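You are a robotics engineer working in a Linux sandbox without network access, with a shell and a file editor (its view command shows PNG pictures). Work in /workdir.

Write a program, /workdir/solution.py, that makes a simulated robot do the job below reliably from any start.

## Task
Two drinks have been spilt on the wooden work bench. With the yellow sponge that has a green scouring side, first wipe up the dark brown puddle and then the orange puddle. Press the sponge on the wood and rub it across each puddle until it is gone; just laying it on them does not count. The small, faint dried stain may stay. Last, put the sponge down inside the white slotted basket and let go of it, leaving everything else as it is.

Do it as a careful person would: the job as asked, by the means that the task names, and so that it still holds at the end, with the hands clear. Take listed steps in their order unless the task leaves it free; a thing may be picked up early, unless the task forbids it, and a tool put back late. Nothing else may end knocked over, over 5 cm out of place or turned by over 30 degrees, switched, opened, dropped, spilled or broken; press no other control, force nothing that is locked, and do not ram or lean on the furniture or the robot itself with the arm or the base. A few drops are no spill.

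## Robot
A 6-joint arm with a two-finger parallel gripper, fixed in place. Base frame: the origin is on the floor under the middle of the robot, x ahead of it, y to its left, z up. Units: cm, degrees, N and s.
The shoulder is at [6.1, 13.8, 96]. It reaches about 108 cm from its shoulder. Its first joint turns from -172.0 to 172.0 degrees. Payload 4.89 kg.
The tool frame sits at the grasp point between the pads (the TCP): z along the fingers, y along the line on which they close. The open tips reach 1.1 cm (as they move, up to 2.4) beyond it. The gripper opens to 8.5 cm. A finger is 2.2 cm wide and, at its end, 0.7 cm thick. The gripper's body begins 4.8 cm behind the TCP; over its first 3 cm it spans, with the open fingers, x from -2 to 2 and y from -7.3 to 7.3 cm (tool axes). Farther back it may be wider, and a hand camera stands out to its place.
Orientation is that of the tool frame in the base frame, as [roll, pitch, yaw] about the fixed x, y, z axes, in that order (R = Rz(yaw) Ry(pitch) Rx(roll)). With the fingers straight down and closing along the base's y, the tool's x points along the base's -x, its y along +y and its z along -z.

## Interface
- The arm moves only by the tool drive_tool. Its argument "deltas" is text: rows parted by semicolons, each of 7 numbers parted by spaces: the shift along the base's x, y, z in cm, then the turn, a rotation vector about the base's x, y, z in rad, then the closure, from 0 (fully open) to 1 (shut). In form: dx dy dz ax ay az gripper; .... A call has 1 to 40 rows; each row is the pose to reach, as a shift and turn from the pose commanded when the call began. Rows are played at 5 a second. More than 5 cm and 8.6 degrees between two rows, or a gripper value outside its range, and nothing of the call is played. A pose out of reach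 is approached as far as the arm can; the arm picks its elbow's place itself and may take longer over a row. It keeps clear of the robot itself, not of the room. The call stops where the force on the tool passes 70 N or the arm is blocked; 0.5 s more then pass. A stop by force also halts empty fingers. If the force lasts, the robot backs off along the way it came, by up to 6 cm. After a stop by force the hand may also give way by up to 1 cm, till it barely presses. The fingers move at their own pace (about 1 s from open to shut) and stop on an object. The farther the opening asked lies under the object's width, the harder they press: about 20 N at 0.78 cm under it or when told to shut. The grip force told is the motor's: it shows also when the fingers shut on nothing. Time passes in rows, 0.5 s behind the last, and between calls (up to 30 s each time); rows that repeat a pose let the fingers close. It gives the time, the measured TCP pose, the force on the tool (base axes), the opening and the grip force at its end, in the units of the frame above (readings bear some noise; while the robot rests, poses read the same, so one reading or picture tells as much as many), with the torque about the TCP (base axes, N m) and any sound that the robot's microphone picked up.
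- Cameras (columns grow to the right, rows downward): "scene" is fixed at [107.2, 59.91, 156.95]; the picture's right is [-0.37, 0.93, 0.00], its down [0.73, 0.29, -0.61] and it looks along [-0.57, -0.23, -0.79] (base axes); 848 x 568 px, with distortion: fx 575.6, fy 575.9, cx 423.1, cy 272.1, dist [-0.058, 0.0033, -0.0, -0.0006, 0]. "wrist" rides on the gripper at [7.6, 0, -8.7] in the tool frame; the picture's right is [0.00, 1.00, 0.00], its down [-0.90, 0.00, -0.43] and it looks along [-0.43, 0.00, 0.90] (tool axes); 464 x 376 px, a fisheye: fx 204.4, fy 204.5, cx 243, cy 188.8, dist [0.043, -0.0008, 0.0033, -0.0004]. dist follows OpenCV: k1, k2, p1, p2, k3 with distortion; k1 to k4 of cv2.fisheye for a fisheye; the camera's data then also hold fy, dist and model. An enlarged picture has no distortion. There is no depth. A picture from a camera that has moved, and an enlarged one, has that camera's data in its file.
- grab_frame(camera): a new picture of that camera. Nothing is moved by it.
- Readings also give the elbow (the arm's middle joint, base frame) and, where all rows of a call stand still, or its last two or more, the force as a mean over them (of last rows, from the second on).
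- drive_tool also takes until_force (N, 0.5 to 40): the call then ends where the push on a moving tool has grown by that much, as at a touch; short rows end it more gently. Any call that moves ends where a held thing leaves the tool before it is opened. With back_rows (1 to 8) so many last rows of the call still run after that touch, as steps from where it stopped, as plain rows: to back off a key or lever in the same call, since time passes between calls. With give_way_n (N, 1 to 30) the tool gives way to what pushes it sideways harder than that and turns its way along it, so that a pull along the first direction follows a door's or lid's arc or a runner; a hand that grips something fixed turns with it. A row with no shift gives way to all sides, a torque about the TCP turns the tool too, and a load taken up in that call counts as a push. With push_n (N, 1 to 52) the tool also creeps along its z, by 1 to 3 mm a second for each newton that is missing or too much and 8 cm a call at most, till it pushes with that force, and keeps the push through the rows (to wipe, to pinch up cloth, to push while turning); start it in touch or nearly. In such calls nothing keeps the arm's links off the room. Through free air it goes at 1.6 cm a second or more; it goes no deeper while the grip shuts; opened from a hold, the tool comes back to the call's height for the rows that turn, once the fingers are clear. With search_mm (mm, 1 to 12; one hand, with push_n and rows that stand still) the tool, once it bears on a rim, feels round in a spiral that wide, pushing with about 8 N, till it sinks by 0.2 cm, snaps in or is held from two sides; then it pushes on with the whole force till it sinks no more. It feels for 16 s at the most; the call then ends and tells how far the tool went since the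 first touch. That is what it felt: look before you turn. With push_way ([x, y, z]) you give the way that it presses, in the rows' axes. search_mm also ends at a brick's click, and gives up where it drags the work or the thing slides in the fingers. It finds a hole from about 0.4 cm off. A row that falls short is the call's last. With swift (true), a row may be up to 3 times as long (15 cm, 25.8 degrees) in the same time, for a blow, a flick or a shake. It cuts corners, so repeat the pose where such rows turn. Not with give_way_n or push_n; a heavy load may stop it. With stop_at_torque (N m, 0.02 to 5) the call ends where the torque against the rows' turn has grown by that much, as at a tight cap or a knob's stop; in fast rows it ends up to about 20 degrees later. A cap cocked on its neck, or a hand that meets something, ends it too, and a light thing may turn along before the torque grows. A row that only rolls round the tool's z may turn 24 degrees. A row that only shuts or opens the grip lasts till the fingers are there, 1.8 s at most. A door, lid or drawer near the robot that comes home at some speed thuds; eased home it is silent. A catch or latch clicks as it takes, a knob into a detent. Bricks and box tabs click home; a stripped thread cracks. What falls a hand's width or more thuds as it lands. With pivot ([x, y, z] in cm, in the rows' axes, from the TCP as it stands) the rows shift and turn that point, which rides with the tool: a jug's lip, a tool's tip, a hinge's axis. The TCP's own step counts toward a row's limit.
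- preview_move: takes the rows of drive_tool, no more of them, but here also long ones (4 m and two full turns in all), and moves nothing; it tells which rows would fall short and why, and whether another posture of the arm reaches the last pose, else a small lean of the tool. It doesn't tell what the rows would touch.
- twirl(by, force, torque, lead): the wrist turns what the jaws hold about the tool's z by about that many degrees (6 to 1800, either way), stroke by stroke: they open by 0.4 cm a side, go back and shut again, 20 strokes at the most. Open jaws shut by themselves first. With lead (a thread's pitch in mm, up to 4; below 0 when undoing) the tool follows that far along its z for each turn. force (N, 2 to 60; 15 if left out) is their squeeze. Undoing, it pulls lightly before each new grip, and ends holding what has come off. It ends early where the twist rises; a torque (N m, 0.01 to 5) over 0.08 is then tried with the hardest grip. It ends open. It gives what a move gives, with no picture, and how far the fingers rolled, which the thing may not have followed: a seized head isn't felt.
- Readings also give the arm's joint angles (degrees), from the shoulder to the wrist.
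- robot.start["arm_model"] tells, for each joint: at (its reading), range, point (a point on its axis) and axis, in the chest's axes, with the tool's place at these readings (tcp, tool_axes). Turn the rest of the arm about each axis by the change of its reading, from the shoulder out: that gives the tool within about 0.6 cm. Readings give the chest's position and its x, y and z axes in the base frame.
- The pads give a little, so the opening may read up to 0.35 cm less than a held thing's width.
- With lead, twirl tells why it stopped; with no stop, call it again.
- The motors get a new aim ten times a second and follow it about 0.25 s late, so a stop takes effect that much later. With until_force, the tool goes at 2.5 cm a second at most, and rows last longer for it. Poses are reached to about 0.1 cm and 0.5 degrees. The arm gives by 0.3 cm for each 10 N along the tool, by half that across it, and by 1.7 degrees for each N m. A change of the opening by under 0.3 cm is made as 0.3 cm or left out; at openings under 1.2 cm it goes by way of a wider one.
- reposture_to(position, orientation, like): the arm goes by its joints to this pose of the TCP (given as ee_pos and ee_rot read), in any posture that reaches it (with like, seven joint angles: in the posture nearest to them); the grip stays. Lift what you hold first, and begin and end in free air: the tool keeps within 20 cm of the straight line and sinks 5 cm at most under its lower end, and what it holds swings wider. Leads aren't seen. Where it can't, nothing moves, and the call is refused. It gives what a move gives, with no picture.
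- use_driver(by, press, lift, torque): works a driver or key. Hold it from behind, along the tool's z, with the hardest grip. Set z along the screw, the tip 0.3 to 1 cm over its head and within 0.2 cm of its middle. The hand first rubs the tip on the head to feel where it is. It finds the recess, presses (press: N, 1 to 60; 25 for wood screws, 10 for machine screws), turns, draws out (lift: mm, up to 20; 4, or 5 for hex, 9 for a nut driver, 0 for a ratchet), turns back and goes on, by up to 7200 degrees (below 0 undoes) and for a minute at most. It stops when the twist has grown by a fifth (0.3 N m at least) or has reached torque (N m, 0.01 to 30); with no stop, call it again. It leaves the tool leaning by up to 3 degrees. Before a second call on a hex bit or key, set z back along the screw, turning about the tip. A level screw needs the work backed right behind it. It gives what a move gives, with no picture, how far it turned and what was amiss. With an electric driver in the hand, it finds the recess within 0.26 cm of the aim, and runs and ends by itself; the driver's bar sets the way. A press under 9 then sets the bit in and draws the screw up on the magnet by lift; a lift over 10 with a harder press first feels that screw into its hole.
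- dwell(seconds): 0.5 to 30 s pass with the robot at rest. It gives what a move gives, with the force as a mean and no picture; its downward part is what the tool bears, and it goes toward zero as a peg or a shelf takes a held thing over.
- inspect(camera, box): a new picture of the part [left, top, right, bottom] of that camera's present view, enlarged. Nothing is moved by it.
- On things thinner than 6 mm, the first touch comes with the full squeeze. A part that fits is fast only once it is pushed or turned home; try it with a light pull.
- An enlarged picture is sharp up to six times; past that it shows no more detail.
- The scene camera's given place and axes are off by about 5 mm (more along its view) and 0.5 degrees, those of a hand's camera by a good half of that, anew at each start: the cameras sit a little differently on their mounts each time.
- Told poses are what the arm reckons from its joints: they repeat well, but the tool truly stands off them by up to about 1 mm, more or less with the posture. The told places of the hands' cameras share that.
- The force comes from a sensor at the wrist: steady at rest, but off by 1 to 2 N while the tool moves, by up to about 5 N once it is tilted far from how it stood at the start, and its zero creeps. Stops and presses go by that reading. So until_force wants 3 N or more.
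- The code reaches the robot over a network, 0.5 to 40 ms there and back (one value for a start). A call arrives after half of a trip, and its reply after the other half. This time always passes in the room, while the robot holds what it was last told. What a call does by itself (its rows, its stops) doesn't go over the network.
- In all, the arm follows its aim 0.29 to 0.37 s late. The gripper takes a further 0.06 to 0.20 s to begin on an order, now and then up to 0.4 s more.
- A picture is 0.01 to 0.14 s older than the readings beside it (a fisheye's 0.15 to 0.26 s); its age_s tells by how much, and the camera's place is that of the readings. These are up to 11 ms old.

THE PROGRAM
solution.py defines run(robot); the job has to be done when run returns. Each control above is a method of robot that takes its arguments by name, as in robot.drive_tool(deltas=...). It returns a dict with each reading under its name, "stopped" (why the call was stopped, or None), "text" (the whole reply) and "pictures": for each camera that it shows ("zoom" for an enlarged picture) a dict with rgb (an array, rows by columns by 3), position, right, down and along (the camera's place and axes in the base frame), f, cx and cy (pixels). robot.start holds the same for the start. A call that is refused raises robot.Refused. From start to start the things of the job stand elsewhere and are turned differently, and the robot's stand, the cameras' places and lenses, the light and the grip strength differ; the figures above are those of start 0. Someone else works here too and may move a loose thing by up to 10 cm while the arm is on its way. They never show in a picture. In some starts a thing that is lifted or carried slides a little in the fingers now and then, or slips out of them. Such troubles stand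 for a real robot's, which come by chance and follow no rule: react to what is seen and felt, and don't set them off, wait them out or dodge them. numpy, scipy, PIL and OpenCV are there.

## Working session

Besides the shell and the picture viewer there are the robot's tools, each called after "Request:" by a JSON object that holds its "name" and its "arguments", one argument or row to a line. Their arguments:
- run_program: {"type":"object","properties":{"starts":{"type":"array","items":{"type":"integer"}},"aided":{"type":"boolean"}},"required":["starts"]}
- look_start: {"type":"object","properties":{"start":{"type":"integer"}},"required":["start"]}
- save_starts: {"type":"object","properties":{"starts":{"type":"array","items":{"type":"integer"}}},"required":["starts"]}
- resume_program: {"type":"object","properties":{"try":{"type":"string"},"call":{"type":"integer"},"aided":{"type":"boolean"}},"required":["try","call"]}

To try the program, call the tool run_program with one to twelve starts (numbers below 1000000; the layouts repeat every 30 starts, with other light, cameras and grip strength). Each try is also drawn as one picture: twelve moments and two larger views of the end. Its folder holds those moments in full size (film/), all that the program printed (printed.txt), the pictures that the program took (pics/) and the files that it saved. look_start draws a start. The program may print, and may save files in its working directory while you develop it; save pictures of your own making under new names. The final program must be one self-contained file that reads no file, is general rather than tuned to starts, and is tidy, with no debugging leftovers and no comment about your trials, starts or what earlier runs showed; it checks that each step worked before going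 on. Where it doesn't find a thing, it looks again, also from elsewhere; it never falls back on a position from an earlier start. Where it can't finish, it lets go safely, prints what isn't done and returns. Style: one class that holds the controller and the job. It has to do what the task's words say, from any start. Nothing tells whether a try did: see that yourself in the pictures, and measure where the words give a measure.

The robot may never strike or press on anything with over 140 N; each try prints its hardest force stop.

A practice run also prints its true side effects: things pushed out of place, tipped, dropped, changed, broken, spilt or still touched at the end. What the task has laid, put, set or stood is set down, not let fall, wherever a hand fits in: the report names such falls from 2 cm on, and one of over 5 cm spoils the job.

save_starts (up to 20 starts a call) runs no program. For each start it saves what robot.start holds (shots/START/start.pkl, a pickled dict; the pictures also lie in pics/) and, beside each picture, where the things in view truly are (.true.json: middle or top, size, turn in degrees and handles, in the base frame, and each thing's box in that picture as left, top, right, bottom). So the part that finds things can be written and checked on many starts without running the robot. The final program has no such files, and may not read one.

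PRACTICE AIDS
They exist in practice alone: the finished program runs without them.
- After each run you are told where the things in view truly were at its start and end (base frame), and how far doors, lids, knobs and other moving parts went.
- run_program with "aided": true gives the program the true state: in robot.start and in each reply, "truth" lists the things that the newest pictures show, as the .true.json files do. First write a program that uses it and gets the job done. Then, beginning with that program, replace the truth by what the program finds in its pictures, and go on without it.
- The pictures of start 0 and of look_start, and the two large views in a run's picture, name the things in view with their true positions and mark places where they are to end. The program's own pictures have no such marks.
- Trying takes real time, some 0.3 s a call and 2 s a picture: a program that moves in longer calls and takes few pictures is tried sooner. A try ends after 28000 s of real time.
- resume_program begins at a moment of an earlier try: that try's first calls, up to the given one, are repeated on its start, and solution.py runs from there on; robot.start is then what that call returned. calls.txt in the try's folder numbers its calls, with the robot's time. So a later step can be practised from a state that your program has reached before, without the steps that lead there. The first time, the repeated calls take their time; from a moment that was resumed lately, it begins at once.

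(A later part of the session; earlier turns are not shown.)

```bash
cd /workdir && wc -l dev/main.py && sed -n 1,420p dev/main.py
```

```text
837 dev/main.py
"""Wipe the brown and then the orange puddle off the bench and leave the sponge in the basket.

Lengths are in cm and angles in degrees, in the base frame. The hand's attitude is
(heading, lean, roll): the heading points from the wrist camera to the fingers, the lean tips
the fingers toward the heading, and the roll tips them along the line on which they close.
"""
from itertools import product
from types import SimpleNamespace

import cv2
import numpy as np
from scipy.spatial.transform import Rotation

# Sizes of the furniture and the things.
BENCH_Z = 76.0
SPONGE_LENGTH, SPONGE_WIDTH, SPONGE_HEIGHT = 9.2, 6.2, 3.2
BASKET_LENGTH, BASKET_WIDTH, BASKET_HEIGHT, BASKET_FLOOR = 20.4, 13.6, 9.0, 0.3
RIM_Z = BENCH_Z + BASKET_HEIGHT
WOOD_TONE = (0.27, 0.43, 4.9)   # log(R/G), log(G/B), log(G), for views that show no wood

# Sizes of the arm and the hand.
UPPER_ARM, FOREARM, WRIST_SIDE, WRIST_LINK, HAND_LENGTH = 42.5, 39.2, 13.2, 10.0, 24.2
OPEN_WIDTH, FINGER_WIDTH = 8.5, 2.2
TIP_REACH = 2.25        # finger tips beyond the TCP while they pinch the sponge
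CAMERA_IN_TOOL = np.array([7.6, 0.0, -8.7])

# How the job is done.
PINCH_WIDTH = 3.7
PINCH_HEIGHT = 1.0      # finger tips over the surface on which the sponge lies
WORK_LEAN = 15.0        # lengthens the arm's reach and still lets the hand into the basket
PRESS_N = 7.0
LANE_SPACING = 2.8
RUB_STEP = 1.7          # per row
HOVER_Z = RIM_Z + 4.5   # TCP height at which the open fingers pass over the basket
CARRY_Z = RIM_Z + 6.5   # the same with the sponge in them
MIN_ELBOW = 14.0
SPECK_AREA = 0.15       # cm^2 of liquid that a picture cannot tell from grain
WIPING_ROUNDS = 4
ATTEMPTS = 6

def dbg(*a):  # DEBUG
    with open("dbg.txt", "a") as f: print(*a, file=f)  # DEBUG

class SpillWiper:
    """Controller and job. A step that goes wrong raises RuntimeError and is begun anew."""

    def __init__(self, robot):
        self.robot = robot
        self.reading = robot.start
        self.column = np.add(robot.start["chest position"], robot.start["arm_model"]["point"][0])
        self.attitude = self.attitude_of(robot.start["ee_rot"], 0.0)
        self.opening = OPEN_WIDTH
        self.grasp = None       # set while the sponge is held
        self.sponge = self.basket = None
        self.puddles = {}
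        self.not_done = []

    # ------------------------------------------------------------------ geometry

    @staticmethod
    def rotation(attitude):
        heading, lean, roll = attitude
        return Rotation.from_euler("ZYX", [heading, 180.0 - lean, roll], degrees=True)

    @staticmethod
    def attitude_of(ee_rot, near_heading):
        tool = Rotation.from_euler("xyz", ee_rot, degrees=True)
        upright = tool * Rotation.from_euler("y", 180.0, degrees=True)
        attitude = upright.as_euler("ZYX", degrees=True) * [1, -1, -1]
        attitude[0] += 360.0 * round((near_heading - attitude[0]) / 360.0)
        return attitude

    @staticmethod
    def axes(heading):
        """Level unit vectors along and across a heading, as the rows of a matrix."""
        c, s = np.cos(np.radians(heading)), np.sin(np.radians(heading))
        return np.array([[c, s], [-s, c]])

    def bearing(self, xy):
        """Heading from the arm's first joint to a place."""
        dx, dy = np.asarray(xy)[:2] - self.column[:2]
        return np.degrees(np.arctan2(dy, dx))

    def headings_along(self, yaw, xy):
        """The headings parallel to a yaw that the wrist can take at a place."""
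        outward = self.bearing(xy)
        turn = (yaw - outward + 90.0) % 180.0 - 90.0
        return [outward + t for t in (turn, turn - 180.0, turn + 180.0) if abs(t) < 135.0]

    def reaches(self, tcp, attitude, elbow=MIN_ELBOW):
        """Whether the arm gets to these TCP places with its elbow still bent that much."""
        fingers = self.rotation(attitude).as_matrix()[:, 2]
        wrist = np.atleast_2d(tcp) - HAND_LENGTH * fingers - self.column
        swing = np.arctan2(wrist[:, 1], wrist[:, 0])
        swing -= np.arcsin(WRIST_SIDE / np.maximum(np.hypot(wrist[:, 0], wrist[:, 1]), WRIST_SIDE))
        side = np.column_stack([-np.sin(swing), np.cos(swing), np.zeros_like(swing)])
        link = np.cross(fingers, side)
        link /= np.linalg.norm(link, axis=1, keepdims=True)
        span = np.linalg.norm(wrist - WRIST_LINK * link - WRIST_SIDE * side, axis=1)
        longest = UPPER_ARM ** 2 + FOREARM ** 2 + 2 * UPPER_ARM * FOREARM * np.cos(np.radians(elbow))
        return span ** 2 <= longest

    def within_reach(self, tcp, attitude):
        """The place itself, or the nearest one toward the robot that the arm gets to."""
        inward = np.append(-self.axes(self.bearing(tcp))[0], 0.0)
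        places = tcp + np.arange(0.0, 60.0, 0.25)[:, None] * inward
        return places[np.argmax(self.reaches(places, attitude, elbow=MIN_ELBOW / 2))]

    def hand_points(self, attitude, with_sponge):
        """Points on the outside of the hand, and of a held sponge, as offsets from the TCP."""
        def box(xs, ys, zs):
            spans = [np.linspace(*ends, int(abs(ends[1] - ends[0]) / 1.2) + 2) for ends in (xs, ys, zs)]
            return np.stack(np.meshgrid(*spans), axis=-1).reshape(-1, 3)

        parts = [box((-2, 2), (-7.3, 7.3), (-7.8, -4.8)),      # knuckles
                 box((-3.8, 3.8), (-3.8, 3.8), (-10, -7.8)),   # body
                 box((6.2, 10.2), (-1.6, 1.6), (-11, -8)),     # camera
                 box((-7.5, -4), (-2, 2), (-11, -8))]          # block opposite the camera
        for side in (-1, 1):
            parts.append(np.concatenate([
                np.linspace([x, side * 5.2, 1.5], [x, side * 7.3, -4.8], 7) for x in (-1.4, 0, 1.4)]))
        points = self.rotation(attitude).apply(np.concatenate(parts))
        if with_sponge:
            sponge = box((-SPONGE_LENGTH / 2, SPONGE_LENGTH / 2),
                         (-SPONGE_WIDTH / 2, SPONGE_WIDTH / 2), (-4.0, -0.8))
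            sponge[:, :2] = (sponge[:, :2] + self.grasp.offset) @ self.axes(attitude[0])
            points = np.concatenate([points, sponge])
        return points

    def clearance(self, tcp, attitude, with_sponge):
        """Distance from the hand to the basket's walls at each of these TCP places."""
        tcp = np.atleast_2d(tcp)
        if self.basket is None:
            return np.full(len(tcp), np.inf)
        points = tcp[:, None] + self.hand_points(attitude, with_sponge)
        local = np.abs((points[..., :2] - self.basket.centre) @ self.axes(self.basket.yaw).T)
        beyond = local - [BASKET_LENGTH / 2 - 0.4, BASKET_WIDTH / 2 - 0.4]
        level = np.linalg.norm(np.maximum(beyond, 0), axis=-1) - np.minimum(beyond.max(axis=-1), 0)
        above = np.maximum(points[..., 2] - RIM_Z, 0)
        return np.hypot(np.maximum(level - 0.4, 0), above).min(axis=1)

    # ------------------------------------------------------------------ motion

    @property
    def tcp(self):
        return np.array(self.reading["ee_pos"], float)

    def play(self, rows, **options):
        """Play rows of shift and turn at the present opening. Returns why the arm stopped, or None."""
        closure = 1.0 - self.opening / OPEN_WIDTH
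        deltas = "; ".join(" ".join(f"{number:.4f}" for number in (*row, closure)) for row in rows)
        self.reading = self.robot.drive_tool(deltas=deltas, **options)
        self.attitude = self.attitude_of(self.reading["ee_rot"], self.attitude[0] + np.degrees(rows[-1][5]))
        dbg("      drive", len(rows), list(options), self.reading["clock"], self.reading["ee_pos"], self.reading["wrist_force"], self.reading["grip_width"], self.reading["gripper_force"], self.reading["stopped"], [v for k, v in self.reading.items() if "sound" in k or "heard" in k])  # DEBUG
        if self.grasp and self.reading["gripper_force"] < 1.0:
            self.sponge.centre = self.tcp[:2]
            self.grasp = None
            raise RuntimeError("the sponge is not between the fingers")
        return self.reading["stopped"]

    def drive(self, poses, **options):
        """Go through (place, attitude) poses, one per row. Returns why the arm stopped, or None."""
        for first in range(0, len(poses), 40):
            batch = poses[first:first + 40]
            back = Rotation.from_euler("xyz", self.reading["ee_rot"], degrees=True).inv()
            free = [1.0, 1.0, float("push_n" not in options)]
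            rows = [[*(place - self.tcp) * free, *(self.rotation(attitude) * back).as_rotvec()]
                    for place, attitude in batch]
            stopped = self.play(rows, **options)
            if stopped:
                return stopped
            self.attitude = np.array(batch[-1][1])
        return None

    def path(self, waypoints, step):
        """Poses from the present one through (place, attitude) waypoints, a row apart."""
        poses, place, attitude = [], self.tcp, self.attitude
        for goal, goal_attitude in waypoints:
            shift, turn = np.subtract(goal, place), np.subtract(goal_attitude, attitude)
            count = int(max(np.linalg.norm(shift) / step, np.linalg.norm(turn) / 7.0)) + 1
            poses += [(place + shift * k / count, attitude + turn * k / count)
                      for k in range(1, count + 1)]
            place, attitude = poses[-1]
        return poses

    def travel(self, goal, attitude):
        """Move through free air; over the height of the basket if it stands in the way."""
        here, goal = self.tcp, np.asarray(goal, float)
        clear_z = max(here[2], BENCH_Z + 8.0)
        over_z = max(here[2], goal[2], CARRY_Z)
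        low = [([*here[:2], clear_z], self.attitude), (goal, attitude)]
        high = [([*here[:2], over_z], self.attitude), ([*goal[:2], over_z], attitude), (goal, attitude)]
        for route in (low, high):
            poses = [(self.within_reach(p, a), a) for p, a in self.path(route, 4.0)]
            if all(self.clearance(p, a, bool(self.grasp))[0] > 2.0 for p, a in poses):
                break
        stopped = self.drive(poses + poses[-1:])
        if stopped:
            raise RuntimeError(f"the arm was stopped on its way ({stopped})")

    def lower(self, goal, force):
        """Go straight to a place, stopping at a touch. Returns whether something was touched."""
        return self.drive(self.path([(goal, self.attitude)], 0.5), until_force=force) is not None

    def rise(self, height):
        """Go straight up to a height, if the hand is below it."""
        if self.tcp[2] < height - 0.2:
            poses = self.path([([*self.tcp[:2], height], self.attitude)], 2.0)
            self.drive([(self.within_reach(p, a), a) for p, a in poses])

    def press_along(self, places, force):
        """Slide through places while pressing straight down. Returns why the arm stopped, or None."""
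        waypoints = [(np.append(place[:2], self.tcp[2]), self.attitude) for place in places]
        return self.drive(self.path(waypoints, RUB_STEP), push_n=force, push_way=[0, 0, -1])

    def set_opening(self, width):
        self.opening = width
        self.play([np.zeros(6)])

    def snap(self, camera):
        return self.robot.grab_frame(camera=camera)["pictures"][camera]

    def look_at(self, xy, height, z=BENCH_Z):
        """Take a wrist picture from that high over a place, which then shows clear of the fingers."""
        outward = self.bearing(xy)
        attitude = np.array([outward, *self.grasp.attitude[1:]] if self.grasp else [outward, 10.0, 0.0])
        ahead = height * np.tan(np.radians(attitude[1] - 3.0))
        camera = np.append(xy - ahead * self.axes(outward)[0], z + height)
        self.travel(camera - self.rotation(attitude).apply(CAMERA_IN_TOOL), attitude)
        return self.snap("wrist")

    # ------------------------------------------------------------------ vision

    @staticmethod
    def project(picture, points):
        """Pixel columns and rows of points in a picture; far outside it where the lens ends."""
        rays = points - np.asarray(picture["position"])
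        x, y, z = (rays @ np.asarray(picture[axis]) for axis in ("right", "down", "along"))
        k = np.append(picture.get("dist", []), np.zeros(5))
        if picture.get("model") == "fisheye":
            radius = np.hypot(x, y) + 1e-9
            angle = np.arctan2(radius, z)
            scale = angle * np.polyval([k[3], k[2], k[1], k[0], 1.0], angle ** 2) / radius
            u, v, seen = x * scale, y * scale, angle < 1.08
        else:
            x, y = x / np.maximum(z, 1.0), y / np.maximum(z, 1.0)
            r2 = x * x + y * y
            scale = np.polyval([k[4], k[1], k[0], 1.0], r2)
            u = x * scale + 2 * k[2] * x * y + k[3] * (r2 + 2 * x * x)
            v = y * scale + 2 * k[3] * x * y + k[2] * (r2 + 2 * y * y)
            seen = (z > 1.0) & (r2 < 1.5)
        u = u * picture["f"] + picture["cx"]
        v = v * picture.get("fy", picture["f"]) + picture["cy"]
        return np.where(seen, u, -99.0).astype(np.float32), np.where(seen, v, -99.0).astype(np.float32)

    def top_view(self, picture, centre, half, z, cell):
        """The picture laid onto a level square at height z, in colours relative to the wood.

        red is log(R/G), yellow is log(G/B) and light is log(G), each less the wood's value,
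        so that shadows and the camera's colour cast drop out of the first two.
        """
        steps = np.arange(-half, half + cell / 2, cell)
        xy = np.dstack(np.meshgrid(centre[0] + steps, centre[1] + steps))
        u, v = self.project(picture, np.dstack([xy, np.full(xy.shape[:2], z)]))
        rgb = cv2.GaussianBlur(np.asarray(picture["rgb"], np.float32), (0, 0), 0.7)
        seen = (u >= 1) & (v >= 1) & (u <= rgb.shape[1] - 2) & (v <= rgb.shape[0] - 2)
        logs = np.log(cv2.remap(rgb, u, v, cv2.INTER_LINEAR) + 4.0)
        red, yellow, light = logs[..., 0] - logs[..., 1], logs[..., 1] - logs[..., 2], logs[..., 1]
        hue = red - 0.5 * yellow
        woody = seen & (np.abs(hue - 0.07) < 0.13) & (np.abs(yellow - 0.47) < 0.27) & (light > 4.0)
        area = woody.sum() * cell ** 2
        if area < 30.0:
            tone = WOOD_TONE
        else:
            # Of the large surfaces of about this colour, the bench is the reddest.
            woody &= hue > np.quantile(hue[woody], max(0.5, 1.0 - 800.0 / area)) - 0.04
            tone = [np.median(channel[woody]) for channel in (red, yellow, light)]
        red, yellow, light = red - tone[0], yellow - tone[1], light - tone[2]
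        wood = seen & (np.abs(red) < 0.12) & (np.abs(yellow) < 0.16) & (red + yellow < 0.16)
        return SimpleNamespace(xy=xy, cell=cell, seen=seen, wood=wood, red=red, yellow=yellow, light=light)

    @staticmethod
    def disk(view, diameter):
        size = 2 * int(diameter / view.cell / 2 + 0.5) + 1
        return cv2.getStructuringElement(cv2.MORPH_ELLIPSE, (size, size))

    def blobs(self, view, mask, thinnest, least_area):
        """The connected patches of a mask, largest first, without thin or small ones."""
        mask = cv2.morphologyEx((mask & view.seen).astype(np.uint8), cv2.MORPH_OPEN, self.disk(view, thinnest))
        count, labels, stats, _ = cv2.connectedComponentsWithStats(mask)
        areas = stats[:, cv2.CC_STAT_AREA] * view.cell ** 2
        order = sorted(range(1, count), key=lambda label: -areas[label])
        return [labels == label for label in order if areas[label] >= least_area]

    @staticmethod
    def rectangle(points):
        """Centre, length, width and yaw of the smallest rectangle around points."""
        centre, (length, width), yaw = cv2.minAreaRect(points.astype(np.float32))
        if width > length:
            length, width, yaw = width, length, yaw + 90.0
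        return SimpleNamespace(centre=np.array(centre), length=length, width=width, yaw=yaw)

    @staticmethod
    def liquid(view):
        """Where the view is more deeply coloured than wood, as both drinks are."""
        return (view.red + view.yellow > 0.17) & (view.red > 0.04) & (view.yellow > 0.05)

    @staticmethod
    def green(view):
        return (view.red < -0.37) & (view.yellow - view.red > 0.2) & (view.yellow > -0.3)

    @staticmethod
    def green_or_yellow(view):
        return (view.red < 0.04) & (view.yellow - view.red > 0.27) & (view.yellow > -0.3)

    def find_puddle(self, picture, colour, centre, half):
        """The brown or orange puddle: a compact patch of liquid with wood around it."""
        view = self.top_view(picture, centre, half, BENCH_Z, 0.25)
        for patch in self.blobs(view, self.liquid(view), 1.0, 35.0):
            hull = np.zeros(patch.shape, np.uint8)
            cv2.fillConvexPoly(hull, cv2.convexHull(cv2.findNonZero(patch.astype(np.uint8))), 1)
            ring = (cv2.dilate(hull, self.disk(view, 5.0)) > cv2.dilate(hull, self.disk(view, 1.5)))
            box = self.rectangle(view.xy[patch])
            compact = patch.sum() > 0.7 * hull.sum() and 5.0 < box.width and box.length < 22.0
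            dark = np.median(view.red[patch]) > 0.3 and np.median(view.light[patch]) < -0.5
            if compact and view.wood[ring].mean() > 0.5 and dark == (colour == "brown"):
                points = view.xy[hull > 0]
                return SimpleNamespace(centre=points.mean(axis=0), points=points, to_rub=points)
        return None

    def find_remains(self, picture, puddle):
        """Points of liquid on and around a puddle's place; None if the picture misses part of it."""
        view = self.top_view(picture, puddle.centre, 14.0, BENCH_Z, 0.125)
        cells = np.round((puddle.points - view.xy[0, 0]) / view.cell).astype(np.int32)
        place = np.zeros(view.seen.shape, np.uint8)
        cv2.fillConvexPoly(place, cv2.convexHull(cells), 1)
        shown = view.seen & (view.red > -0.25) & (view.light > -2.0)
        if shown[place > 0].mean() < 0.97:
            return None
        around = cv2.dilate(place, self.disk(view, 9.0)) > 0
        patches = self.blobs(view, self.liquid(view) & around, 0.25, SPECK_AREA)
        return np.concatenate([view.xy[patch] for patch in patches] + [np.empty((0, 2))])

    def find_sponge(self, picture, centre, half):
        """The sponge lying flat: by its green side, or by its outline if it has turned over."""
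        cell = 0.125 if half < 25 else 0.25
        top, foot = (self.top_view(picture, centre, half, z, cell) for z in (BENCH_Z + SPONGE_HEIGHT, BENCH_Z))
        outlines = [cv2.morphologyEx(self.green_or_yellow(view).astype(np.uint8), cv2.MORPH_CLOSE, self.disk(view, 0.6))
                    for view in (top, foot)]
        for mask in (self.green(top), (outlines[0] & outlines[1]) > 0):
            for patch in self.blobs(top, mask, 1.0, 35.0):
                box = self.rectangle(top.xy[patch])
                filled = patch.sum() * cell ** 2 / (box.length * box.width)
                if abs(box.length - SPONGE_LENGTH) < 1.5 and abs(box.width - SPONGE_WIDTH) < 1.3 and filled > 0.8:
                    return box
        return None

    def find_basket(self, picture, centre, half, least_score=0.75):
        """The basket, by its rim: a thin white rectangle of known size with no wood inside."""
        view = self.top_view(picture, centre, half, RIM_Z, 0.2 if half < 35 else 0.3)
        blue = view.light - view.yellow
        pale = (view.seen & (view.yellow < -0.15) & (blue > -0.3)).astype(np.float32)
        size, middle = blue.shape[0], (blue.shape[0] - 1) / 2
        long, short = (np.array([BASKET_LENGTH, BASKET_WIDTH]) - 0.6) / 2 / view.cell
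        gap = int(round(0.8 / view.cell))

        def shifted(image, dx, dy):
            return cv2.warpAffine(image, np.float32([[1, 0, -dx], [0, 1, -dy]]), (size, size))

        def best_fit(yaw):
            turn = cv2.getRotationMatrix2D((middle, middle), yaw, 1.0)
            level, white = (cv2.warpAffine(image, turn, (size, size)) for image in (blue, pale))
            sides = []
            for dx, dy, run in ((1, 0, (1, int(1.6 * short))), (0, 1, (int(1.7 * long), 1))):
                drops = [np.clip(level - np.roll(level, (-s * gap * dy, -s * gap * dx), (0, 1)), -0.2, 0.3)
                         for s in (1, -1)]
                for sign, outer, inner in ((1, *drops), (-1, *drops[::-1])):
                    ridge = cv2.blur(white * (outer + np.minimum(inner, 0.15)), run)
                    sides.append(shifted(ridge, sign * dx * long, sign * dy * short))
            filled = cv2.blur(white, (int(2 * long), int(2 * short)))
            score = (np.sum(sides, axis=0) - 0.5 * np.max(sides, axis=0)) * np.clip(filled / 0.6, 0, 1) ** 2
            row, col = np.unravel_index(np.argmax(score), score.shape)
            cell = cv2.invertAffineTransform(turn) @ [col, row, 1.0]
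            return SimpleNamespace(centre=view.xy[0, 0] + cell * view.cell, yaw=yaw, score=score[row, col])

        fit = max(map(best_fit, np.arange(0.0, 180.0, 3.0)), key=lambda f: f.score)
        fit = max(map(best_fit, fit.yaw + np.arange(-2.0, 2.1, 0.5)), key=lambda f: f.score)
        return fit if fit.score > least_score else None

    def find_seat(self):
        """Where the held sponge's green end shows from the TCP, along and across; None if it does not."""
        view = self.top_view(self.snap("wrist"), self.tcp[:2], 12.0, self.tcp[2] - 0.5, 0.1)
        patches = self.blobs(view, self.green(view), 0.8, 4.0)
        if not patches:
            return None
        along, across = self.axes(self.attitude[0]) @ (view.xy[patches[0]] - self.tcp[:2]).T
        end = across[along < along.min() + 2.0]
        dbg("   seat %.2f %.2f width %.2f" % (along.min(), (end.min() + end.max()) / 2, np.ptp(end)))  # DEBUG
        return np.array([along.min(), (end.min() + end.max()) / 2])

    # ------------------------------------------------------------------ finding things

    def search(self, name, finder, near):
        """Find a thing by looking at its place, with the scene camera, and from further places."""
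        def pictures():
            yield self.look_at(near, 32.0)
            yield self.snap("scene")
            for turn in (15.0, -15.0, 30.0, -30.0):
                radius = min(np.linalg.norm(near - self.column[:2]), 85.0)
                yield self.look_at(self.column[:2] + radius * self.axes(self.bearing(near) + turn)[0], 38.0)
                yield self.snap("scene")

        for picture in pictures():
            found = finder(picture, near, 48.0)
            if found:
                return found
        raise RuntimeError(f"the {name} was not found")

    def puddle_finder(self, colour):
        return lambda picture, centre, half: self.find_puddle(picture, colour, centre, half)
```

```bash
cd /workdir && sed -n 420,837p dev/main.py
```

```text
        return lambda picture, centre, half: self.find_puddle(picture, colour, centre, half)

    def first_sighting(self):
        """A place on the bench near the job, from the scene camera or a sweep of the hand."""
        def pictures():
            yield self.snap("scene")
            yield self.snap("wrist")
            for bearing in (40.0, 15.0, 65.0, -10.0, -35.0, -60.0):
                yield self.look_at(self.column[:2] + 70.0 * self.axes(bearing)[0], 42.0)
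                yield self.snap("scene")

        for picture in pictures():
            for finder in (self.puddle_finder("brown"), self.find_sponge, self.puddle_finder("orange")):
                found = finder(picture, self.column[:2], 110.0)
                if found:
                    return found.centre
        raise RuntimeError("neither a puddle nor the sponge was found")

    def survey(self):
        """Find both puddles, the basket and the sponge before anything is touched."""
        near = self.first_sighting()
        picture = self.look_at(near, 38.0)

        def find(name, finder):
            return finder(picture, near, 48.0) or self.search(name, finder, near)

        for colour in ("brown", "orange"):
            self.puddles[colour] = find(f"{colour} puddle", self.puddle_finder(colour))
        self.basket = find("basket", self.find_basket)
        self.sponge = find("sponge", self.find_sponge)

    def locate_basket(self):
        """Measure the basket anew from beside it, since it may have been moved."""
        near = self.basket.centre
        beside = self.puddles["brown"].centre - near
        picture = self.look_at(near + 14.0 * beside / np.linalg.norm(beside), 24.0, RIM_Z)
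        self.basket = self.find_basket(picture, near, 26.0) or self.search("basket", self.find_basket, near)
        dbg("   basket", self.basket)  # DEBUG

    def locate_sponge(self):
        """Find the sponge anew and measure it from right above."""
        expected = self.sponge.centre
        self.sponge = self.search("sponge", self.find_sponge, expected)
        if np.linalg.norm(self.sponge.centre - expected) > 4.0:
            self.sponge = self.search("sponge", self.find_sponge, self.sponge.centre)

    def in_basket(self, xy):
        local = np.abs(self.axes(self.basket.yaw) @ (xy - self.basket.centre))
        return bool(np.all(local < [BASKET_LENGTH / 2 - 2.0, BASKET_WIDTH / 2 - 2.0]))

    def dry_spot(self):
        """A place of bare wood near the brown puddle, in easy reach, to lay the sponge on."""
        near = self.puddles["brown"].centre
        view = self.top_view(self.look_at(near, 31.0), near, 30.0, BENCH_Z, 0.25)
        wood = cv2.morphologyEx(view.wood.astype(np.uint8), cv2.MORPH_CLOSE, self.disk(view, 0.8))
        wood[[0, -1]] = wood[:, [0, -1]] = 0
        room = cv2.distanceTransform(wood, cv2.DIST_L2, 5) * view.cell
        radius = np.linalg.norm(view.xy - self.column[:2], axis=-1)
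        from_basket = np.linalg.norm(view.xy - self.basket.centre, axis=-1)
        score = np.minimum(room, 7.5) - 0.05 * np.linalg.norm(view.xy - near, axis=-1)
        score[(radius > 89.0) | (from_basket < 24.0) | (room < 5.0)] = -np.inf
        if not np.isfinite(score.max()):
            raise RuntimeError("there is no bare wood to lay the sponge on")
        return view.xy[np.unravel_index(np.argmax(score), score.shape)]

    # ------------------------------------------------------------------ handling the sponge

    def pinch_place(self, xy, attitude, floor):
        """TCP place at which the closed fingers hold a sponge that lies at xy by its waist."""
        tool = self.rotation(attitude).as_matrix()
        lower_tip = PINCH_WIDTH / 2 * abs(tool[2, 1])
        height = floor + PINCH_HEIGHT + 0.5 * lower_tip - TIP_REACH * tool[2, 2]
        return np.append(xy - 1.3 * tool[:2, 2], height)

    def plan_grasp(self, sponge):
        """The working grasp if it can be had, else the least different one that can, else None."""
        inside = self.in_basket(sponge.centre)
        floor = BENCH_Z + BASKET_FLOOR * inside
        options = [(abs(lean - WORK_LEAN) + 4 * abs(roll) + 12 * abs(shift)
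                    + 0.02 * abs(heading - self.bearing(sponge.centre))
                    + 0.01 * abs(heading - self.attitude[0]), heading, lean, roll, shift)
                   for heading in self.headings_along(sponge.yaw, sponge.centre)
                   for lean in (WORK_LEAN, 0.0, 22.0, 30.0, 38.0, -20.0)
                   for roll in (0.0, -4.0, 4.0, -8.0, 8.0, -12.0, 12.0)
                   for shift in (0.0, -1.5)]
        for _, heading, lean, roll, shift in sorted(options):
            attitude = np.array([heading, lean, roll])
            tcp = self.pinch_place(sponge.centre + shift * self.axes(heading)[0], attitude, floor)
            approach = tcp + np.arange(0.0, 9.0, 1.5)[:, None] * [0, 0, 1]
            if self.reaches(approach[:4], attitude).all() and self.clearance(approach, attitude, False).min() > 0.7:
                working = (lean, roll, shift) == (WORK_LEAN, 0.0, 0.0) and not inside
                return SimpleNamespace(tcp=tcp, attitude=attitude, working=working)
        return None

    def plan_drag(self):
        """A shift of the sponge toward the robot and clear of the basket that sweeps nothing along."""
        centre, axes = self.sponge.centre, self.axes(self.sponge.yaw)
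        if self.in_basket(centre):
            return self.basket.centre - centre
        view = self.top_view(self.look_at(centre, 32.0), centre, 16.0, BENCH_Z, 0.25)
        things = self.blobs(view, (view.red < -0.12) | (view.yellow < -0.16), 0.8, 1.0)
        points = np.concatenate([view.xy[thing] for thing in things] + [np.empty((0, 2))])
        half = np.array([SPONGE_LENGTH, SPONGE_WIDTH]) / 2 + 1.2

        def cost(way):
            local = (points - np.linspace(centre, centre + way, 7)[:, None]) @ axes.T
            swept = (np.abs(local) < half).all(axis=2).any(axis=0).sum() * view.cell ** 2
            return (3.0 * swept + max(np.linalg.norm(centre + way - self.column[:2]), 80.0)
                    - min(np.linalg.norm(centre + way - self.basket.centre), 22.0))

        return min((6.0 * self.axes(heading)[0] for heading in range(0, 360, 10)), key=cost)

    def drag_sponge(self):
        """Press the finger tips on the sponge and draw it some way toward where it can be taken.

        They press behind its middle, or it would roll over its leading edge.
        """
        way = self.plan_drag()
        start = self.sponge.centre - 1.2 * way / max(np.linalg.norm(way), 1.0)
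        tips = np.linspace([*start, BENCH_Z + SPONGE_HEIGHT], [*start + way, BENCH_Z + SPONGE_HEIGHT], 7)
        for lean, turn in product((0.0, 15.0, 30.0, 38.0, 45.0), sorted(range(-120, 121, 15), key=abs)):
            attitude = np.array([self.bearing(start) + turn, lean, 0.0])
            lowest_edge = [FINGER_WIDTH / 2 * np.sign(lean), 0.0, TIP_REACH]
            track = tips - self.rotation(attitude).apply(lowest_edge)
            if self.reaches(track, attitude).all() and self.clearance(track, attitude, False).min() > 0.7:
                break
        else:
            raise RuntimeError("the sponge lies where the fingers cannot get at it")
        dbg("   drag", start, way, attitude)  # DEBUG
        self.set_opening(3.0)
        self.travel(np.append(track[0, :2], HOVER_Z), attitude)
        if self.lower(track[0] - [0, 0, 1.8], 3.0) and self.tcp[2] < track[0, 2] + 1.0:
            self.press_along(track[-1:], 5.0)
        self.rise(HOVER_Z)

    @staticmethod
    def same_pose(one, other, tolerance):
        turned = abs((one.yaw - other.yaw + 90.0) % 180.0 - 90.0)
        return np.linalg.norm(one.centre - other.centre) < tolerance and turned < 7.0

    def sponge_stayed(self, tolerance):
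        """Look at the sponge again from where the hand is; whether it lies where it was seen.

        The basket's walls hide it from close by, and so does its own sheen at a grazing angle.
        """
        camera = self.tcp + self.rotation(self.attitude).apply(CAMERA_IN_TOOL)
        sight = camera - [*self.sponge.centre, BENCH_Z + SPONGE_HEIGHT]
        if self.in_basket(self.sponge.centre) or sight[2] < 0.7 * np.linalg.norm(sight[:2]):
            return True
        seen = self.find_sponge(self.snap("wrist"), self.sponge.centre, 20.0)
        dbg("   sponge", seen and (seen.centre.round(2), round(seen.yaw, 1), round(seen.length, 1), round(seen.width, 1)), "z", self.tcp[2])  # DEBUG
        if seen is None or not self.same_pose(seen, self.sponge, tolerance):
            return False
        self.sponge = seen
        return True

    def straddle(self, grasp, watchful):
        """Lower the open fingers around the sponge's waist. Returns the grasp, or None if it fails."""
        self.travel(np.append(grasp.tcp[:2], HOVER_Z), grasp.attitude)
        if watchful:
            if not self.sponge_stayed(2.0):
                return None
            grasp = self.plan_grasp(self.sponge) or grasp
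            self.travel(np.append(grasp.tcp[:2], HOVER_Z), grasp.attitude)
        if self.lower(grasp.tcp + [0, 0, 3.6], 6.0) or (watchful and not self.sponge_stayed(0.8)):
            return None
        if self.lower(grasp.tcp, 6.0):
            grasp.working = False
        return grasp if self.tcp[2] < grasp.tcp[2] + 0.9 else None

    def approach_sponge(self):
        """Get the open fingers around the sponge. Returns the grasp.

        If an approach fails though the sponge has not moved, the next one goes by the look from
        above alone; if that fails too, the sponge is drawn to an easier place.
        """
        before, failures = None, 0
        for _ in range(ATTEMPTS):
            if self.opening < OPEN_WIDTH:
                self.set_opening(OPEN_WIDTH)
            self.locate_sponge()
            failures = failures + 1 if before and self.same_pose(self.sponge, before, 0.8) else 0
            before = self.sponge
            grasp = self.plan_grasp(self.sponge)
            dbg("   option", failures, self.sponge.centre.round(1), round(self.sponge.yaw), grasp and grasp.attitude.round())  # DEBUG
            if grasp is None or failures > 1:
                self.drag_sponge()
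                continue
            grasp = self.straddle(grasp, watchful=not failures)
            if grasp:
                return grasp
            self.rise(HOVER_Z)
        raise RuntimeError("the fingers could not be set around the sponge")

    def pick_up(self):
        """Look for the sponge, pinch it by its waist and lift it."""
        self.grasp = self.approach_sponge()
        self.grasp.offset = self.axes(self.attitude[0]) @ (self.sponge.centre - self.tcp[:2])
        dbg("   grasp", self.grasp.attitude.round(), self.grasp.working, self.grasp.offset.round(2))  # DEBUG
        self.set_opening(PINCH_WIDTH)
        self.grasp.seat = self.find_seat()
        self.rise(self.tcp[2] + 3.0)

    def has_slid(self):
        """Whether the sponge has moved in the fingers since they closed on it."""
        if self.grasp.seat is None:
            return False
        seat = self.find_seat()
        return seat is None or np.linalg.norm(seat - self.grasp.seat) > 1.0

    def over(self, xy, attitude, z):
        """TCP place at height z that brings the held sponge's middle over xy."""
        places = np.asarray(xy) - self.grasp.offset @ self.axes(attitude[0])
        return np.concatenate([places, np.full(places.shape[:-1] + (1,), z)], axis=-1)

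    def tip_height(self, floor):
        return self.tcp[2] + TIP_REACH * self.rotation(self.attitude).as_matrix()[2, 2] - floor

    def touch_down(self, floor):
        """Lower the held sponge until it bears on something; whether that is the floor expected."""
        deepest = self.pinch_place(self.tcp[:2], self.attitude, floor)[2] - 0.5
        touched = self.lower([*self.tcp[:2], deepest], 3.5)
        dbg("   touch", touched, round(self.tip_height(floor), 2), self.reading["wrist_force"])  # DEBUG
        return touched and self.tip_height(floor) < 3.0

    def let_go(self):
        self.sponge.centre = self.tcp[:2] + self.grasp.offset @ self.axes(self.attitude[0])
        self.grasp = None
        self.set_opening(OPEN_WIDTH)
        self.rise(HOVER_Z)

    def lay_aside(self):
        """Set the held sponge down on bare wood, its length pointing away from the robot."""
        spot = self.dry_spot()
        attitude = np.array([self.bearing(spot), *self.grasp.attitude[1:]])
        self.travel(self.over(spot, attitude, BENCH_Z + 8.0), attitude)
        self.touch_down(BENCH_Z)
        self.let_go()

    def take_sponge(self):
        """Make sure that the sponge sits well in the working grasp; if not, lay it down and take it anew."""
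        for _ in range(ATTEMPTS):
            if not self.grasp:
                self.pick_up()
            if self.grasp.working and not self.has_slid():
                return
            self.lay_aside()
        raise RuntimeError("the sponge could not be taken in the working grasp")

    def distrust_grasp(self, reason):
        self.grasp.working = False
        raise RuntimeError(reason)

    # ------------------------------------------------------------------ wiping

    def plan_lanes(self, points, heading):
        """Overlapping strokes along a heading that carry the sponge past the edges of points."""
        attitude, axes = np.array([heading, WORK_LEAN, 0.0]), self.axes(heading)
        local = points @ axes.T
        low, high = local[:, 1].min(), local[:, 1].max()
        reach = max((high - low) / 2 - 1.2, 0.7)
        lanes, missed, room = [], np.ones(len(points), bool), 4.0
        for across in (low + high) / 2 + np.linspace(-reach, reach, int(np.ceil(2 * reach / LANE_SPACING)) + 1):
            beside = np.abs(local[:, 1] - across) < SPONGE_WIDTH / 2 - 0.8
            if not beside.any():
                continue
            first, last = local[beside, 0].min(), local[beside, 0].max()
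            run = max((last - first) / 2 - 1.8, 2.5)
            along = (first + last) / 2 + np.linspace(-run, run, int(2 * run) + 2)
            along = np.concatenate([along[0] - [3, 2, 1], along, along[-1] + [1, 2, 3]])
            places = self.over(np.column_stack([along, np.full_like(along, across)]) @ axes, attitude, BENCH_Z + 3.3)
            gaps = self.clearance(places, attitude, True)
            free = np.flatnonzero(self.reaches(places, attitude) & (gaps > 1.2))
            if len(free) < 4:
                continue
            start, end = np.clip([3, len(along) - 4], free[0], free[-1])
            start, end = max(min(start, end - 4), free[0]), min(max(end, start + 4), free[-1])
            if gaps[start:end + 1].min() <= 1.2:
                continue
            lanes.append((places[start], places[end]))
            room = min(room, gaps[start:end + 1].min())
            overhang = SPONGE_LENGTH / 2 - 1.2
            missed &= ~(beside & (local[:, 0] > along[start] - overhang) & (local[:, 0] < along[end] + overhang))
        length = sum(np.linalg.norm(end - start) + 2.0 for start, end in lanes)
        cost = 2000.0 * missed.mean() + length - 8.0 * room + 0.1 * abs(heading - self.attitude[0])
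        return SimpleNamespace(attitude=attitude, lanes=lanes, cost=cost, missed=missed.mean(), room=room)

    def rub(self, points):
        """Press the sponge on the wood and rub it to and fro over these points.

        Each lane is rubbed twice over: the first time leaves a film too thin to show in a picture.
        """
        outward = self.bearing(points.mean(axis=0))
        plans = [self.plan_lanes(points, outward + turn) for turn in np.arange(-120.0, 121.0, 10.0)]
        plan = min(plans, key=lambda p: p.cost)
        if not plan.lanes:
            raise RuntimeError("the sponge cannot be brought to the puddle")
        dbg("   plan", plan.attitude.round(), len(plan.lanes), "missed %.3f room %.1f" % (plan.missed, plan.room))  # DEBUG
        self.travel(np.append(plan.lanes[0][0][:2], BENCH_Z + 7.0), plan.attitude)
        unloaded = np.clip(self.reading["wrist_force"][2], -2.0, 2.0)
        if not self.touch_down(BENCH_Z):
            self.distrust_grasp("the sponge did not come to bear on the wood")
        for start, end in plan.lanes + plan.lanes[::-1]:
            stopped = self.press_along([start, end, start], PRESS_N + unloaded)
            if stopped or self.tip_height(BENCH_Z) < 0.45:
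                self.distrust_grasp(f"the stroke went wrong ({stopped or 'the fingers came too near the wood'})")
        self.rise(BENCH_Z + 7.0)

    def remains_of(self, puddle):
        """What is left of a puddle, as points; seen from higher up if the first look misses some."""
        for height in (24.0, 29.0, 34.0):
            remains = self.find_remains(self.look_at(puddle.centre, height), puddle)
            dbg("   remains", height, None if remains is None else len(remains) / 64)  # DEBUG
            if remains is not None:
                return remains
        raise RuntimeError("the puddle's place could not be seen")

    def wipe(self, colour):
        """Rub a puddle away, and go over whatever a look afterwards still shows of it."""
        puddle = self.puddles[colour]
        self.take_sponge()
        if np.linalg.norm(puddle.centre - self.basket.centre) < 40.0:
            self.locate_basket()
        for _ in range(WIPING_ROUNDS):
            puddle.to_rub = np.concatenate([puddle.to_rub, self.remains_of(puddle)[::4]])
            if not len(puddle.to_rub):
                return
            self.take_sponge()
            self.rub(puddle.to_rub)
            puddle.to_rub = np.empty((0, 2))
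        if len(self.remains_of(puddle)):
            self.not_done.append(f"wipe off the last marks of the {colour} puddle")

    # ------------------------------------------------------------------ putting away

    def hover_over_basket(self):
        """Hold the sponge over the basket's middle, the fingers closing along the basket's length."""
        self.locate_basket()
        for _ in range(ATTEMPTS):
            aim = self.basket
            attitude = np.array([self.headings_along(aim.yaw + 90.0, aim.centre)[0], WORK_LEAN, 0.0])
            self.travel(self.over(aim.centre, attitude, CARRY_Z), attitude)
            seen = self.find_basket(self.snap("wrist"), aim.centre, 26.0, least_score=0.45)
            dbg("   basket", seen)  # DEBUG
            if seen and np.linalg.norm(seen.centre - aim.centre) < 1.5:
                return
            self.locate_basket()
            if np.linalg.norm(self.basket.centre - aim.centre) < 0.7:
                self.travel(self.over(aim.centre, attitude, CARRY_Z), attitude)
                return
        raise RuntimeError("the basket's place stayed uncertain")

    def stow(self):
        """Set the sponge down in the basket, let go, and see that it lies there."""
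        self.take_sponge()
        self.hover_over_basket()
        if self.has_slid():
            self.distrust_grasp("the sponge has slid in the fingers")
        if not self.touch_down(BENCH_Z + BASKET_FLOOR):
            self.distrust_grasp("the sponge did not come to bear on the basket's floor")
        self.let_go()
        picture = self.look_at(self.basket.centre, 27.0, RIM_Z)
        self.basket = self.find_basket(picture, self.basket.centre, 26.0) or self.basket
        self.sponge = (self.find_sponge(picture, self.basket.centre, 20.0)
                       or self.search("sponge", self.find_sponge, self.basket.centre))
        dbg("   end", self.sponge.centre.round(1), self.basket.centre.round(1))  # DEBUG
        if not self.in_basket(self.sponge.centre):
            raise RuntimeError("the sponge does not lie in the basket")

    # ------------------------------------------------------------------ the job

    def attempt(self, step):
        """Do a step. Returns what went wrong in it, or None."""
        try:
            step()
        except (RuntimeError, self.robot.Refused) as trouble:
            return str(trouble)
        return None

    def persist(self, step):
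        """Do a step; after a mishap, draw the hand up and begin it anew. Returns the last mishap, or None."""
        trouble = self.attempt(step)
        for _ in range(ATTEMPTS):
            if not trouble:
                break
            print(f"Trying again: {trouble}.")
            self.attempt(lambda: self.rise(CARRY_Z))
            trouble = self.attempt(step)
        return trouble

    def withdraw(self):
        """Set a held sponge down, on bare wood or else where the hand is, and clear the hand."""
        self.rise(CARRY_Z)
        if self.grasp and self.attempt(self.lay_aside) and self.grasp:
            self.touch_down(BENCH_Z)
            self.let_go()
        self.rise(CARRY_Z + 10.0)

    def run(self):
        steps = [("find the things", self.survey),
                 ("wipe up the brown puddle", lambda: self.wipe("brown")),
                 ("wipe up the orange puddle", lambda: self.wipe("orange")),
                 ("put the sponge in the basket", self.stow)]
        for index, (_, step) in enumerate(steps):
            trouble = self.persist(step)
            if trouble:
                print(f"Giving up: {trouble}.")
                self.not_done += [name for name, _ in steps[index:]]
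                self.persist(self.withdraw)
                break
        if self.not_done:
            print(f"Not done: {'; '.join(self.not_done)}.")
        else:
            print("Both puddles are wiped up and the sponge lies in the basket.")


def run(robot):
    SpillWiper(robot).run()
```

```bash
cd /workdir && cat dev/mkfar.py; cat dev/mkfault.py; ls runs | tail -20; sed -n '/PLACED/,$p' runs/022_start28/dbg.txt | head -40; cat runs/022_start28/printed.txt
```

```text
# practice harness: first put the sponge at a far pose (x, y in the basket's frame, yaw from the bearing), then do the job
import pickle,sys
plan=eval(sys.argv[1])
key={round(pickle.load(open('/workdir/shots/%d/start.pkl'%i,'rb'))['ee_pos'][0],2):f for i,f in plan.items()}
assert len(key)==len(plan)
s=open('/workdir/dev/main.py').read()
s=s[:s.index('def run(robot):')]+'''
KEY=%r
def run(robot):
    x,y,turn=KEY[min(KEY,key=lambda k:abs(k-robot.start["ee_pos"][0]))]
    w=SpillWiper(robot); home=w.tcp; w.survey(); w.take_sponge()
    by=(w.basket.yaw+135)%%180-135
    target=w.basket.centre+np.array([x,y])@w.axes(by)
    out=w.axes(w.bearing(target))[0]
    att=np.array([w.bearing(target)+turn,WORK_LEAN,0.])
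    spot=target.copy()
    while not w.reaches(w.over(spot,att,BENCH_Z+8),att).all(): spot-=out*.5
    w.travel(w.over(spot,att,BENCH_Z+8),att); w.touch_down(BENCH_Z); w.let_go()
    tips=np.linspace([*spot,79.2],[*target,79.2],7)
    for lean in (15.,30.,38.,45.):
        att=np.array([w.bearing(target),lean,0.]); track=tips-w.rotation(att).apply([0,0,TIP_REACH])
        if w.reaches(track,att).all(): break
    w.set_opening(1.5); w.travel(np.append(track[0,:2],HOVER_Z),att)
    w.lower(track[0]-[0,0,1.8],3.0); w.press_along(track[-1:],4.0); w.rise(HOVER_Z); w.set_opening(OPEN_WIDTH)
    w.travel(home,np.zeros(3))
    dbg("PLACED",target.round(1),"r %%.1f"%%np.linalg.norm(target-w.column[:2]),"pushed %%.1f"%%np.linalg.norm(target-spot))
    v=SpillWiper(robot); v.reading=w.reading; v.attitude=w.attitude; v.run()
'''%key
open('/workdir/solution.py','w').write(s)
import pickle,sys
plan=eval(sys.argv[1])
key={round(pickle.load(open('/workdir/shots/%d/start.pkl'%i,'rb'))['ee_pos'][0],1):f for i,f in plan.items()}
assert len(key)==len(plan)
s=open('/workdir/dev/main.py').read()
s=s[:s.index('def run(robot):')]+'''
KEY=%r
class Faulty(SpillWiper):
    fired=False
    def fumble(self,width=8.5,move="0 0 0 0 0 0"):
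        self.fired=True
        dbg("   FAULT",self.kind,self.tcp)
        self.robot.drive_tool(deltas="%%s %%.3f"%%(move,1-width/8.5))
        self.robot.drive_tool(deltas="0 0 0 0 0 0 %%.3f"%%(1-3.7/8.5))
    def locate_basket(self):
        super().locate_basket()
        if self.kind=="high" and not self.fired:
            self.look_at(self.basket.centre,24.0,RIM_Z); self.fumble()
        if self.kind=="beside" and not self.fired: self.fumble()
    def hover_over_basket(self):
        super().hover_over_basket()
        if self.kind=="basket" and not self.fired: self.fumble()
    def remains_of(self,p):
        r=super().remains_of(p)
        if not self.fired:
            if self.kind=="brown": self.fumble()
            if self.kind=="orange" and p is self.puddles["orange"]: self.fumble()
            if self.kind=="slide": self.fumble(5.7)
            if self.kind=="tumble":
                self.drive(self.path([(self.tcp+[3,3,0],self.attitude+[0,0,50])],4))
                self.fumble()
                self.drive(self.path([(self.tcp,self.attitude-[0,0,50])],4)) 
        return r
    def plan_grasp(self,sp):
        if self.kind=="moved" and not self.fired:
            self.fired=True; sp.centre=sp.centre+[-7,7]; sp.yaw+=40
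        return super().plan_grasp(sp)
    def stow(self):
        if self.kind=="moved": self.basket.centre=self.basket.centre+[7,-7]
        super().stow()
def run(robot):
    w=Faulty(robot); w.kind=KEY[min(KEY,key=lambda k:abs(k-robot.start["ee_pos"][0]))]; print(w.kind); w.run()
'''%key
open('/workdir/solution.py','w').write(s)
019_start11
019_start19
019_start28
019_start3
019_start5
019_start9
020_start28
021_start10
021_start11
021_start19
021_start27
021_start28
021_start5
022_start10
022_start19
022_start27
022_start28
022_start3
022_start5
022_start8
PLACED [76.4 77.6] r 104.8 pushed 13.0
      drive 15 [] 80.0 [65.67, 66.4, 106.71] [-0.3, -0.2, -0.5] 8.5 0.0 None []
      drive 8 [] 82.5 [67.69, 68.17, 100.79] [-0.4, 0.2, -0.2] 8.5 0.0 None []
   option 0 [75.8 77.2] 130 None
      drive 7 [] 84.6 [67.59, 68.15, 100.71] [-0.2, 0.3, -0.3] 8.5 0.0 None []
   drag [76.60915946 78.10828684] [-3.85672566 -4.59626666] [47.87902813 38.          0.        ]
      drive 1 [] 86.3 [67.59, 68.15, 100.71] [-0.5, -0.1, -0.3] 3.0 0.0 None []
      drive 7 [] 88.4 [76.31, 77.76, 89.57] [-0.5, 0.5, -0.5] 3.0 0.1 None []
      drive 20 ['until_force'] 92.9 [76.32, 77.73, 81.33] [-0.9, 0.4, 1.4] 3.04 0.3 stopped in row 20: the force on the tool changed by as much as was asked; the commanded pose now lies on the row's line, as far along as the tool got []
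      drive 4 ['push_n', 'push_way'] 94.4 [72.37, 73.17, 81.16] [1.1, 2.6, 2.7] 3.0 0.0 None []
      drive 5 [] 96.0 [72.32, 73.12, 89.25] [-0.7, 0.9, -1.3] 3.0 0.1 None []
      drive 1 [] 97.7 [72.33, 73.12, 89.27] [-0.3, 0.7, -1.2] 8.5 0.0 None []
      drive 2 [] 98.8 [72.33, 73.14, 91.5] [-0.3, 0.8, -1.0] 8.5 0.0 None []
      drive 6 [] 100.7 [67.71, 68.16, 100.86] [0.2, 0.0, -0.8] 8.5 0.0 None []
      drive 5 [] 102.4 [67.79, 68.14, 100.66] [-0.1, 0.2, -0.6] 8.5 0.1 None []
   option 0 [72.1 72.8] 130 None
      drive 5 [] 104.2 [67.76, 67.99, 100.75] [0.4, 0.1, -0.6] 8.5 0.0 None []
   drag [72.8488903  73.72321604] [-3.85672566 -4.59626666] [47.79154342 30.          0.        ]
      drive 1 [] 105.9 [67.74, 68.01, 100.77] [0.2, 0.2, -0.3] 3.0 0.0 None []
      drive 6 [] 107.8 [72.8, 73.54, 89.49] [-0.8, 0.6, -0.9] 3.0 0.1 None []
      drive 20 ['until_force'] 112.2 [72.71, 73.65, 81.36] [-0.3, 0.6, 1.0] 3.0 0.0 stopped in row 20: the force on the tool changed by as much as was asked; the commanded pose now lies on the row's line, as far along as the tool got []
      drive 4 ['push_n', 'push_way'] 113.7 [68.89, 69.05, 81.21] [1.3, 3.0, 2.9] 3.0 0.1 None []
      drive 5 [] 115.4 [68.85, 68.97, 89.3] [-0.4, 0.3, -1.4] 3.0 0.1 None []
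      drive 1 [] 117.0 [68.85, 68.97, 89.31] [-0.2, 0.7, -1.2] 8.46 0.1 None []
      drive 6 [] 119.1 [67.78, 68.06, 100.78] [0.4, 0.3, -0.4] 8.46 0.0 None []
      drive 4 [] 120.6 [67.96, 67.86, 100.74] [0.0, 0.1, -0.4] 8.46 0.1 None []
   option 0 [68.3 68.3] 131 [131.  15.   4.]
      drive 15 [] 124.3 [68.54, 67.97, 89.56] [-0.4, -0.5, 0.2] 8.46 0.2 None []
   sponge (array([68.75, 68.52]), 131.1, 9.3, 6.2) z 89.56
      drive 3 [] 125.6 [68.92, 68.21, 89.42] [-0.6, -0.6, 0.0] 8.46 0.1 None []
      drive 14 ['until_force'] 129.1 [68.87, 68.21, 82.85] [-0.4, -0.4, 0.2] 8.46 0.0 None []
   sponge (array([68.85, 68.38]), 131.0, 9.3, 6.2) z 82.85
      drive 8 ['until_force'] 131.4 [68.94, 68.22, 79.21] [-0.2, -0.7, 0.1] 8.46 0.1 None []
   grasp [131.  15.   4.] False [ 0.18 -0.04]
      drive 1 [] 133.1 [68.98, 68.19, 79.53] [-0.6, -1.1, 4.3] 3.86 8.1 None []
   seat -4.57 -0.29 width 6.11
      drive 2 [] 134.2 [68.9, 68.19, 82.21] [-0.2, -0.6, 0.0] 3.82 6.4 None []
      drive 14 [] 137.7 [64.56, 62.58, 100.61] [0.5, 0.5, -0.8] 3.82 6.3 None []
      drive 8 [] 140.0 [73.98, 53.89, 84.03] [0.2, 0.2, -0.8] 3.82 6.8 None []
      drive 11 ['until_force'] 142.7 [73.98, 53.88, 79.94] [-0.3, 0.6, 0.6] 3.82 7.3 stopped in row 11: the force on the tool changed by as much as was asked; the commanded pose now lies on the row's line, as far along as the tool got []
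Trying again: row 5 steps farther than a row can; nothing moved.
Both puddles are wiped up and the sponge lies in the basket.
```

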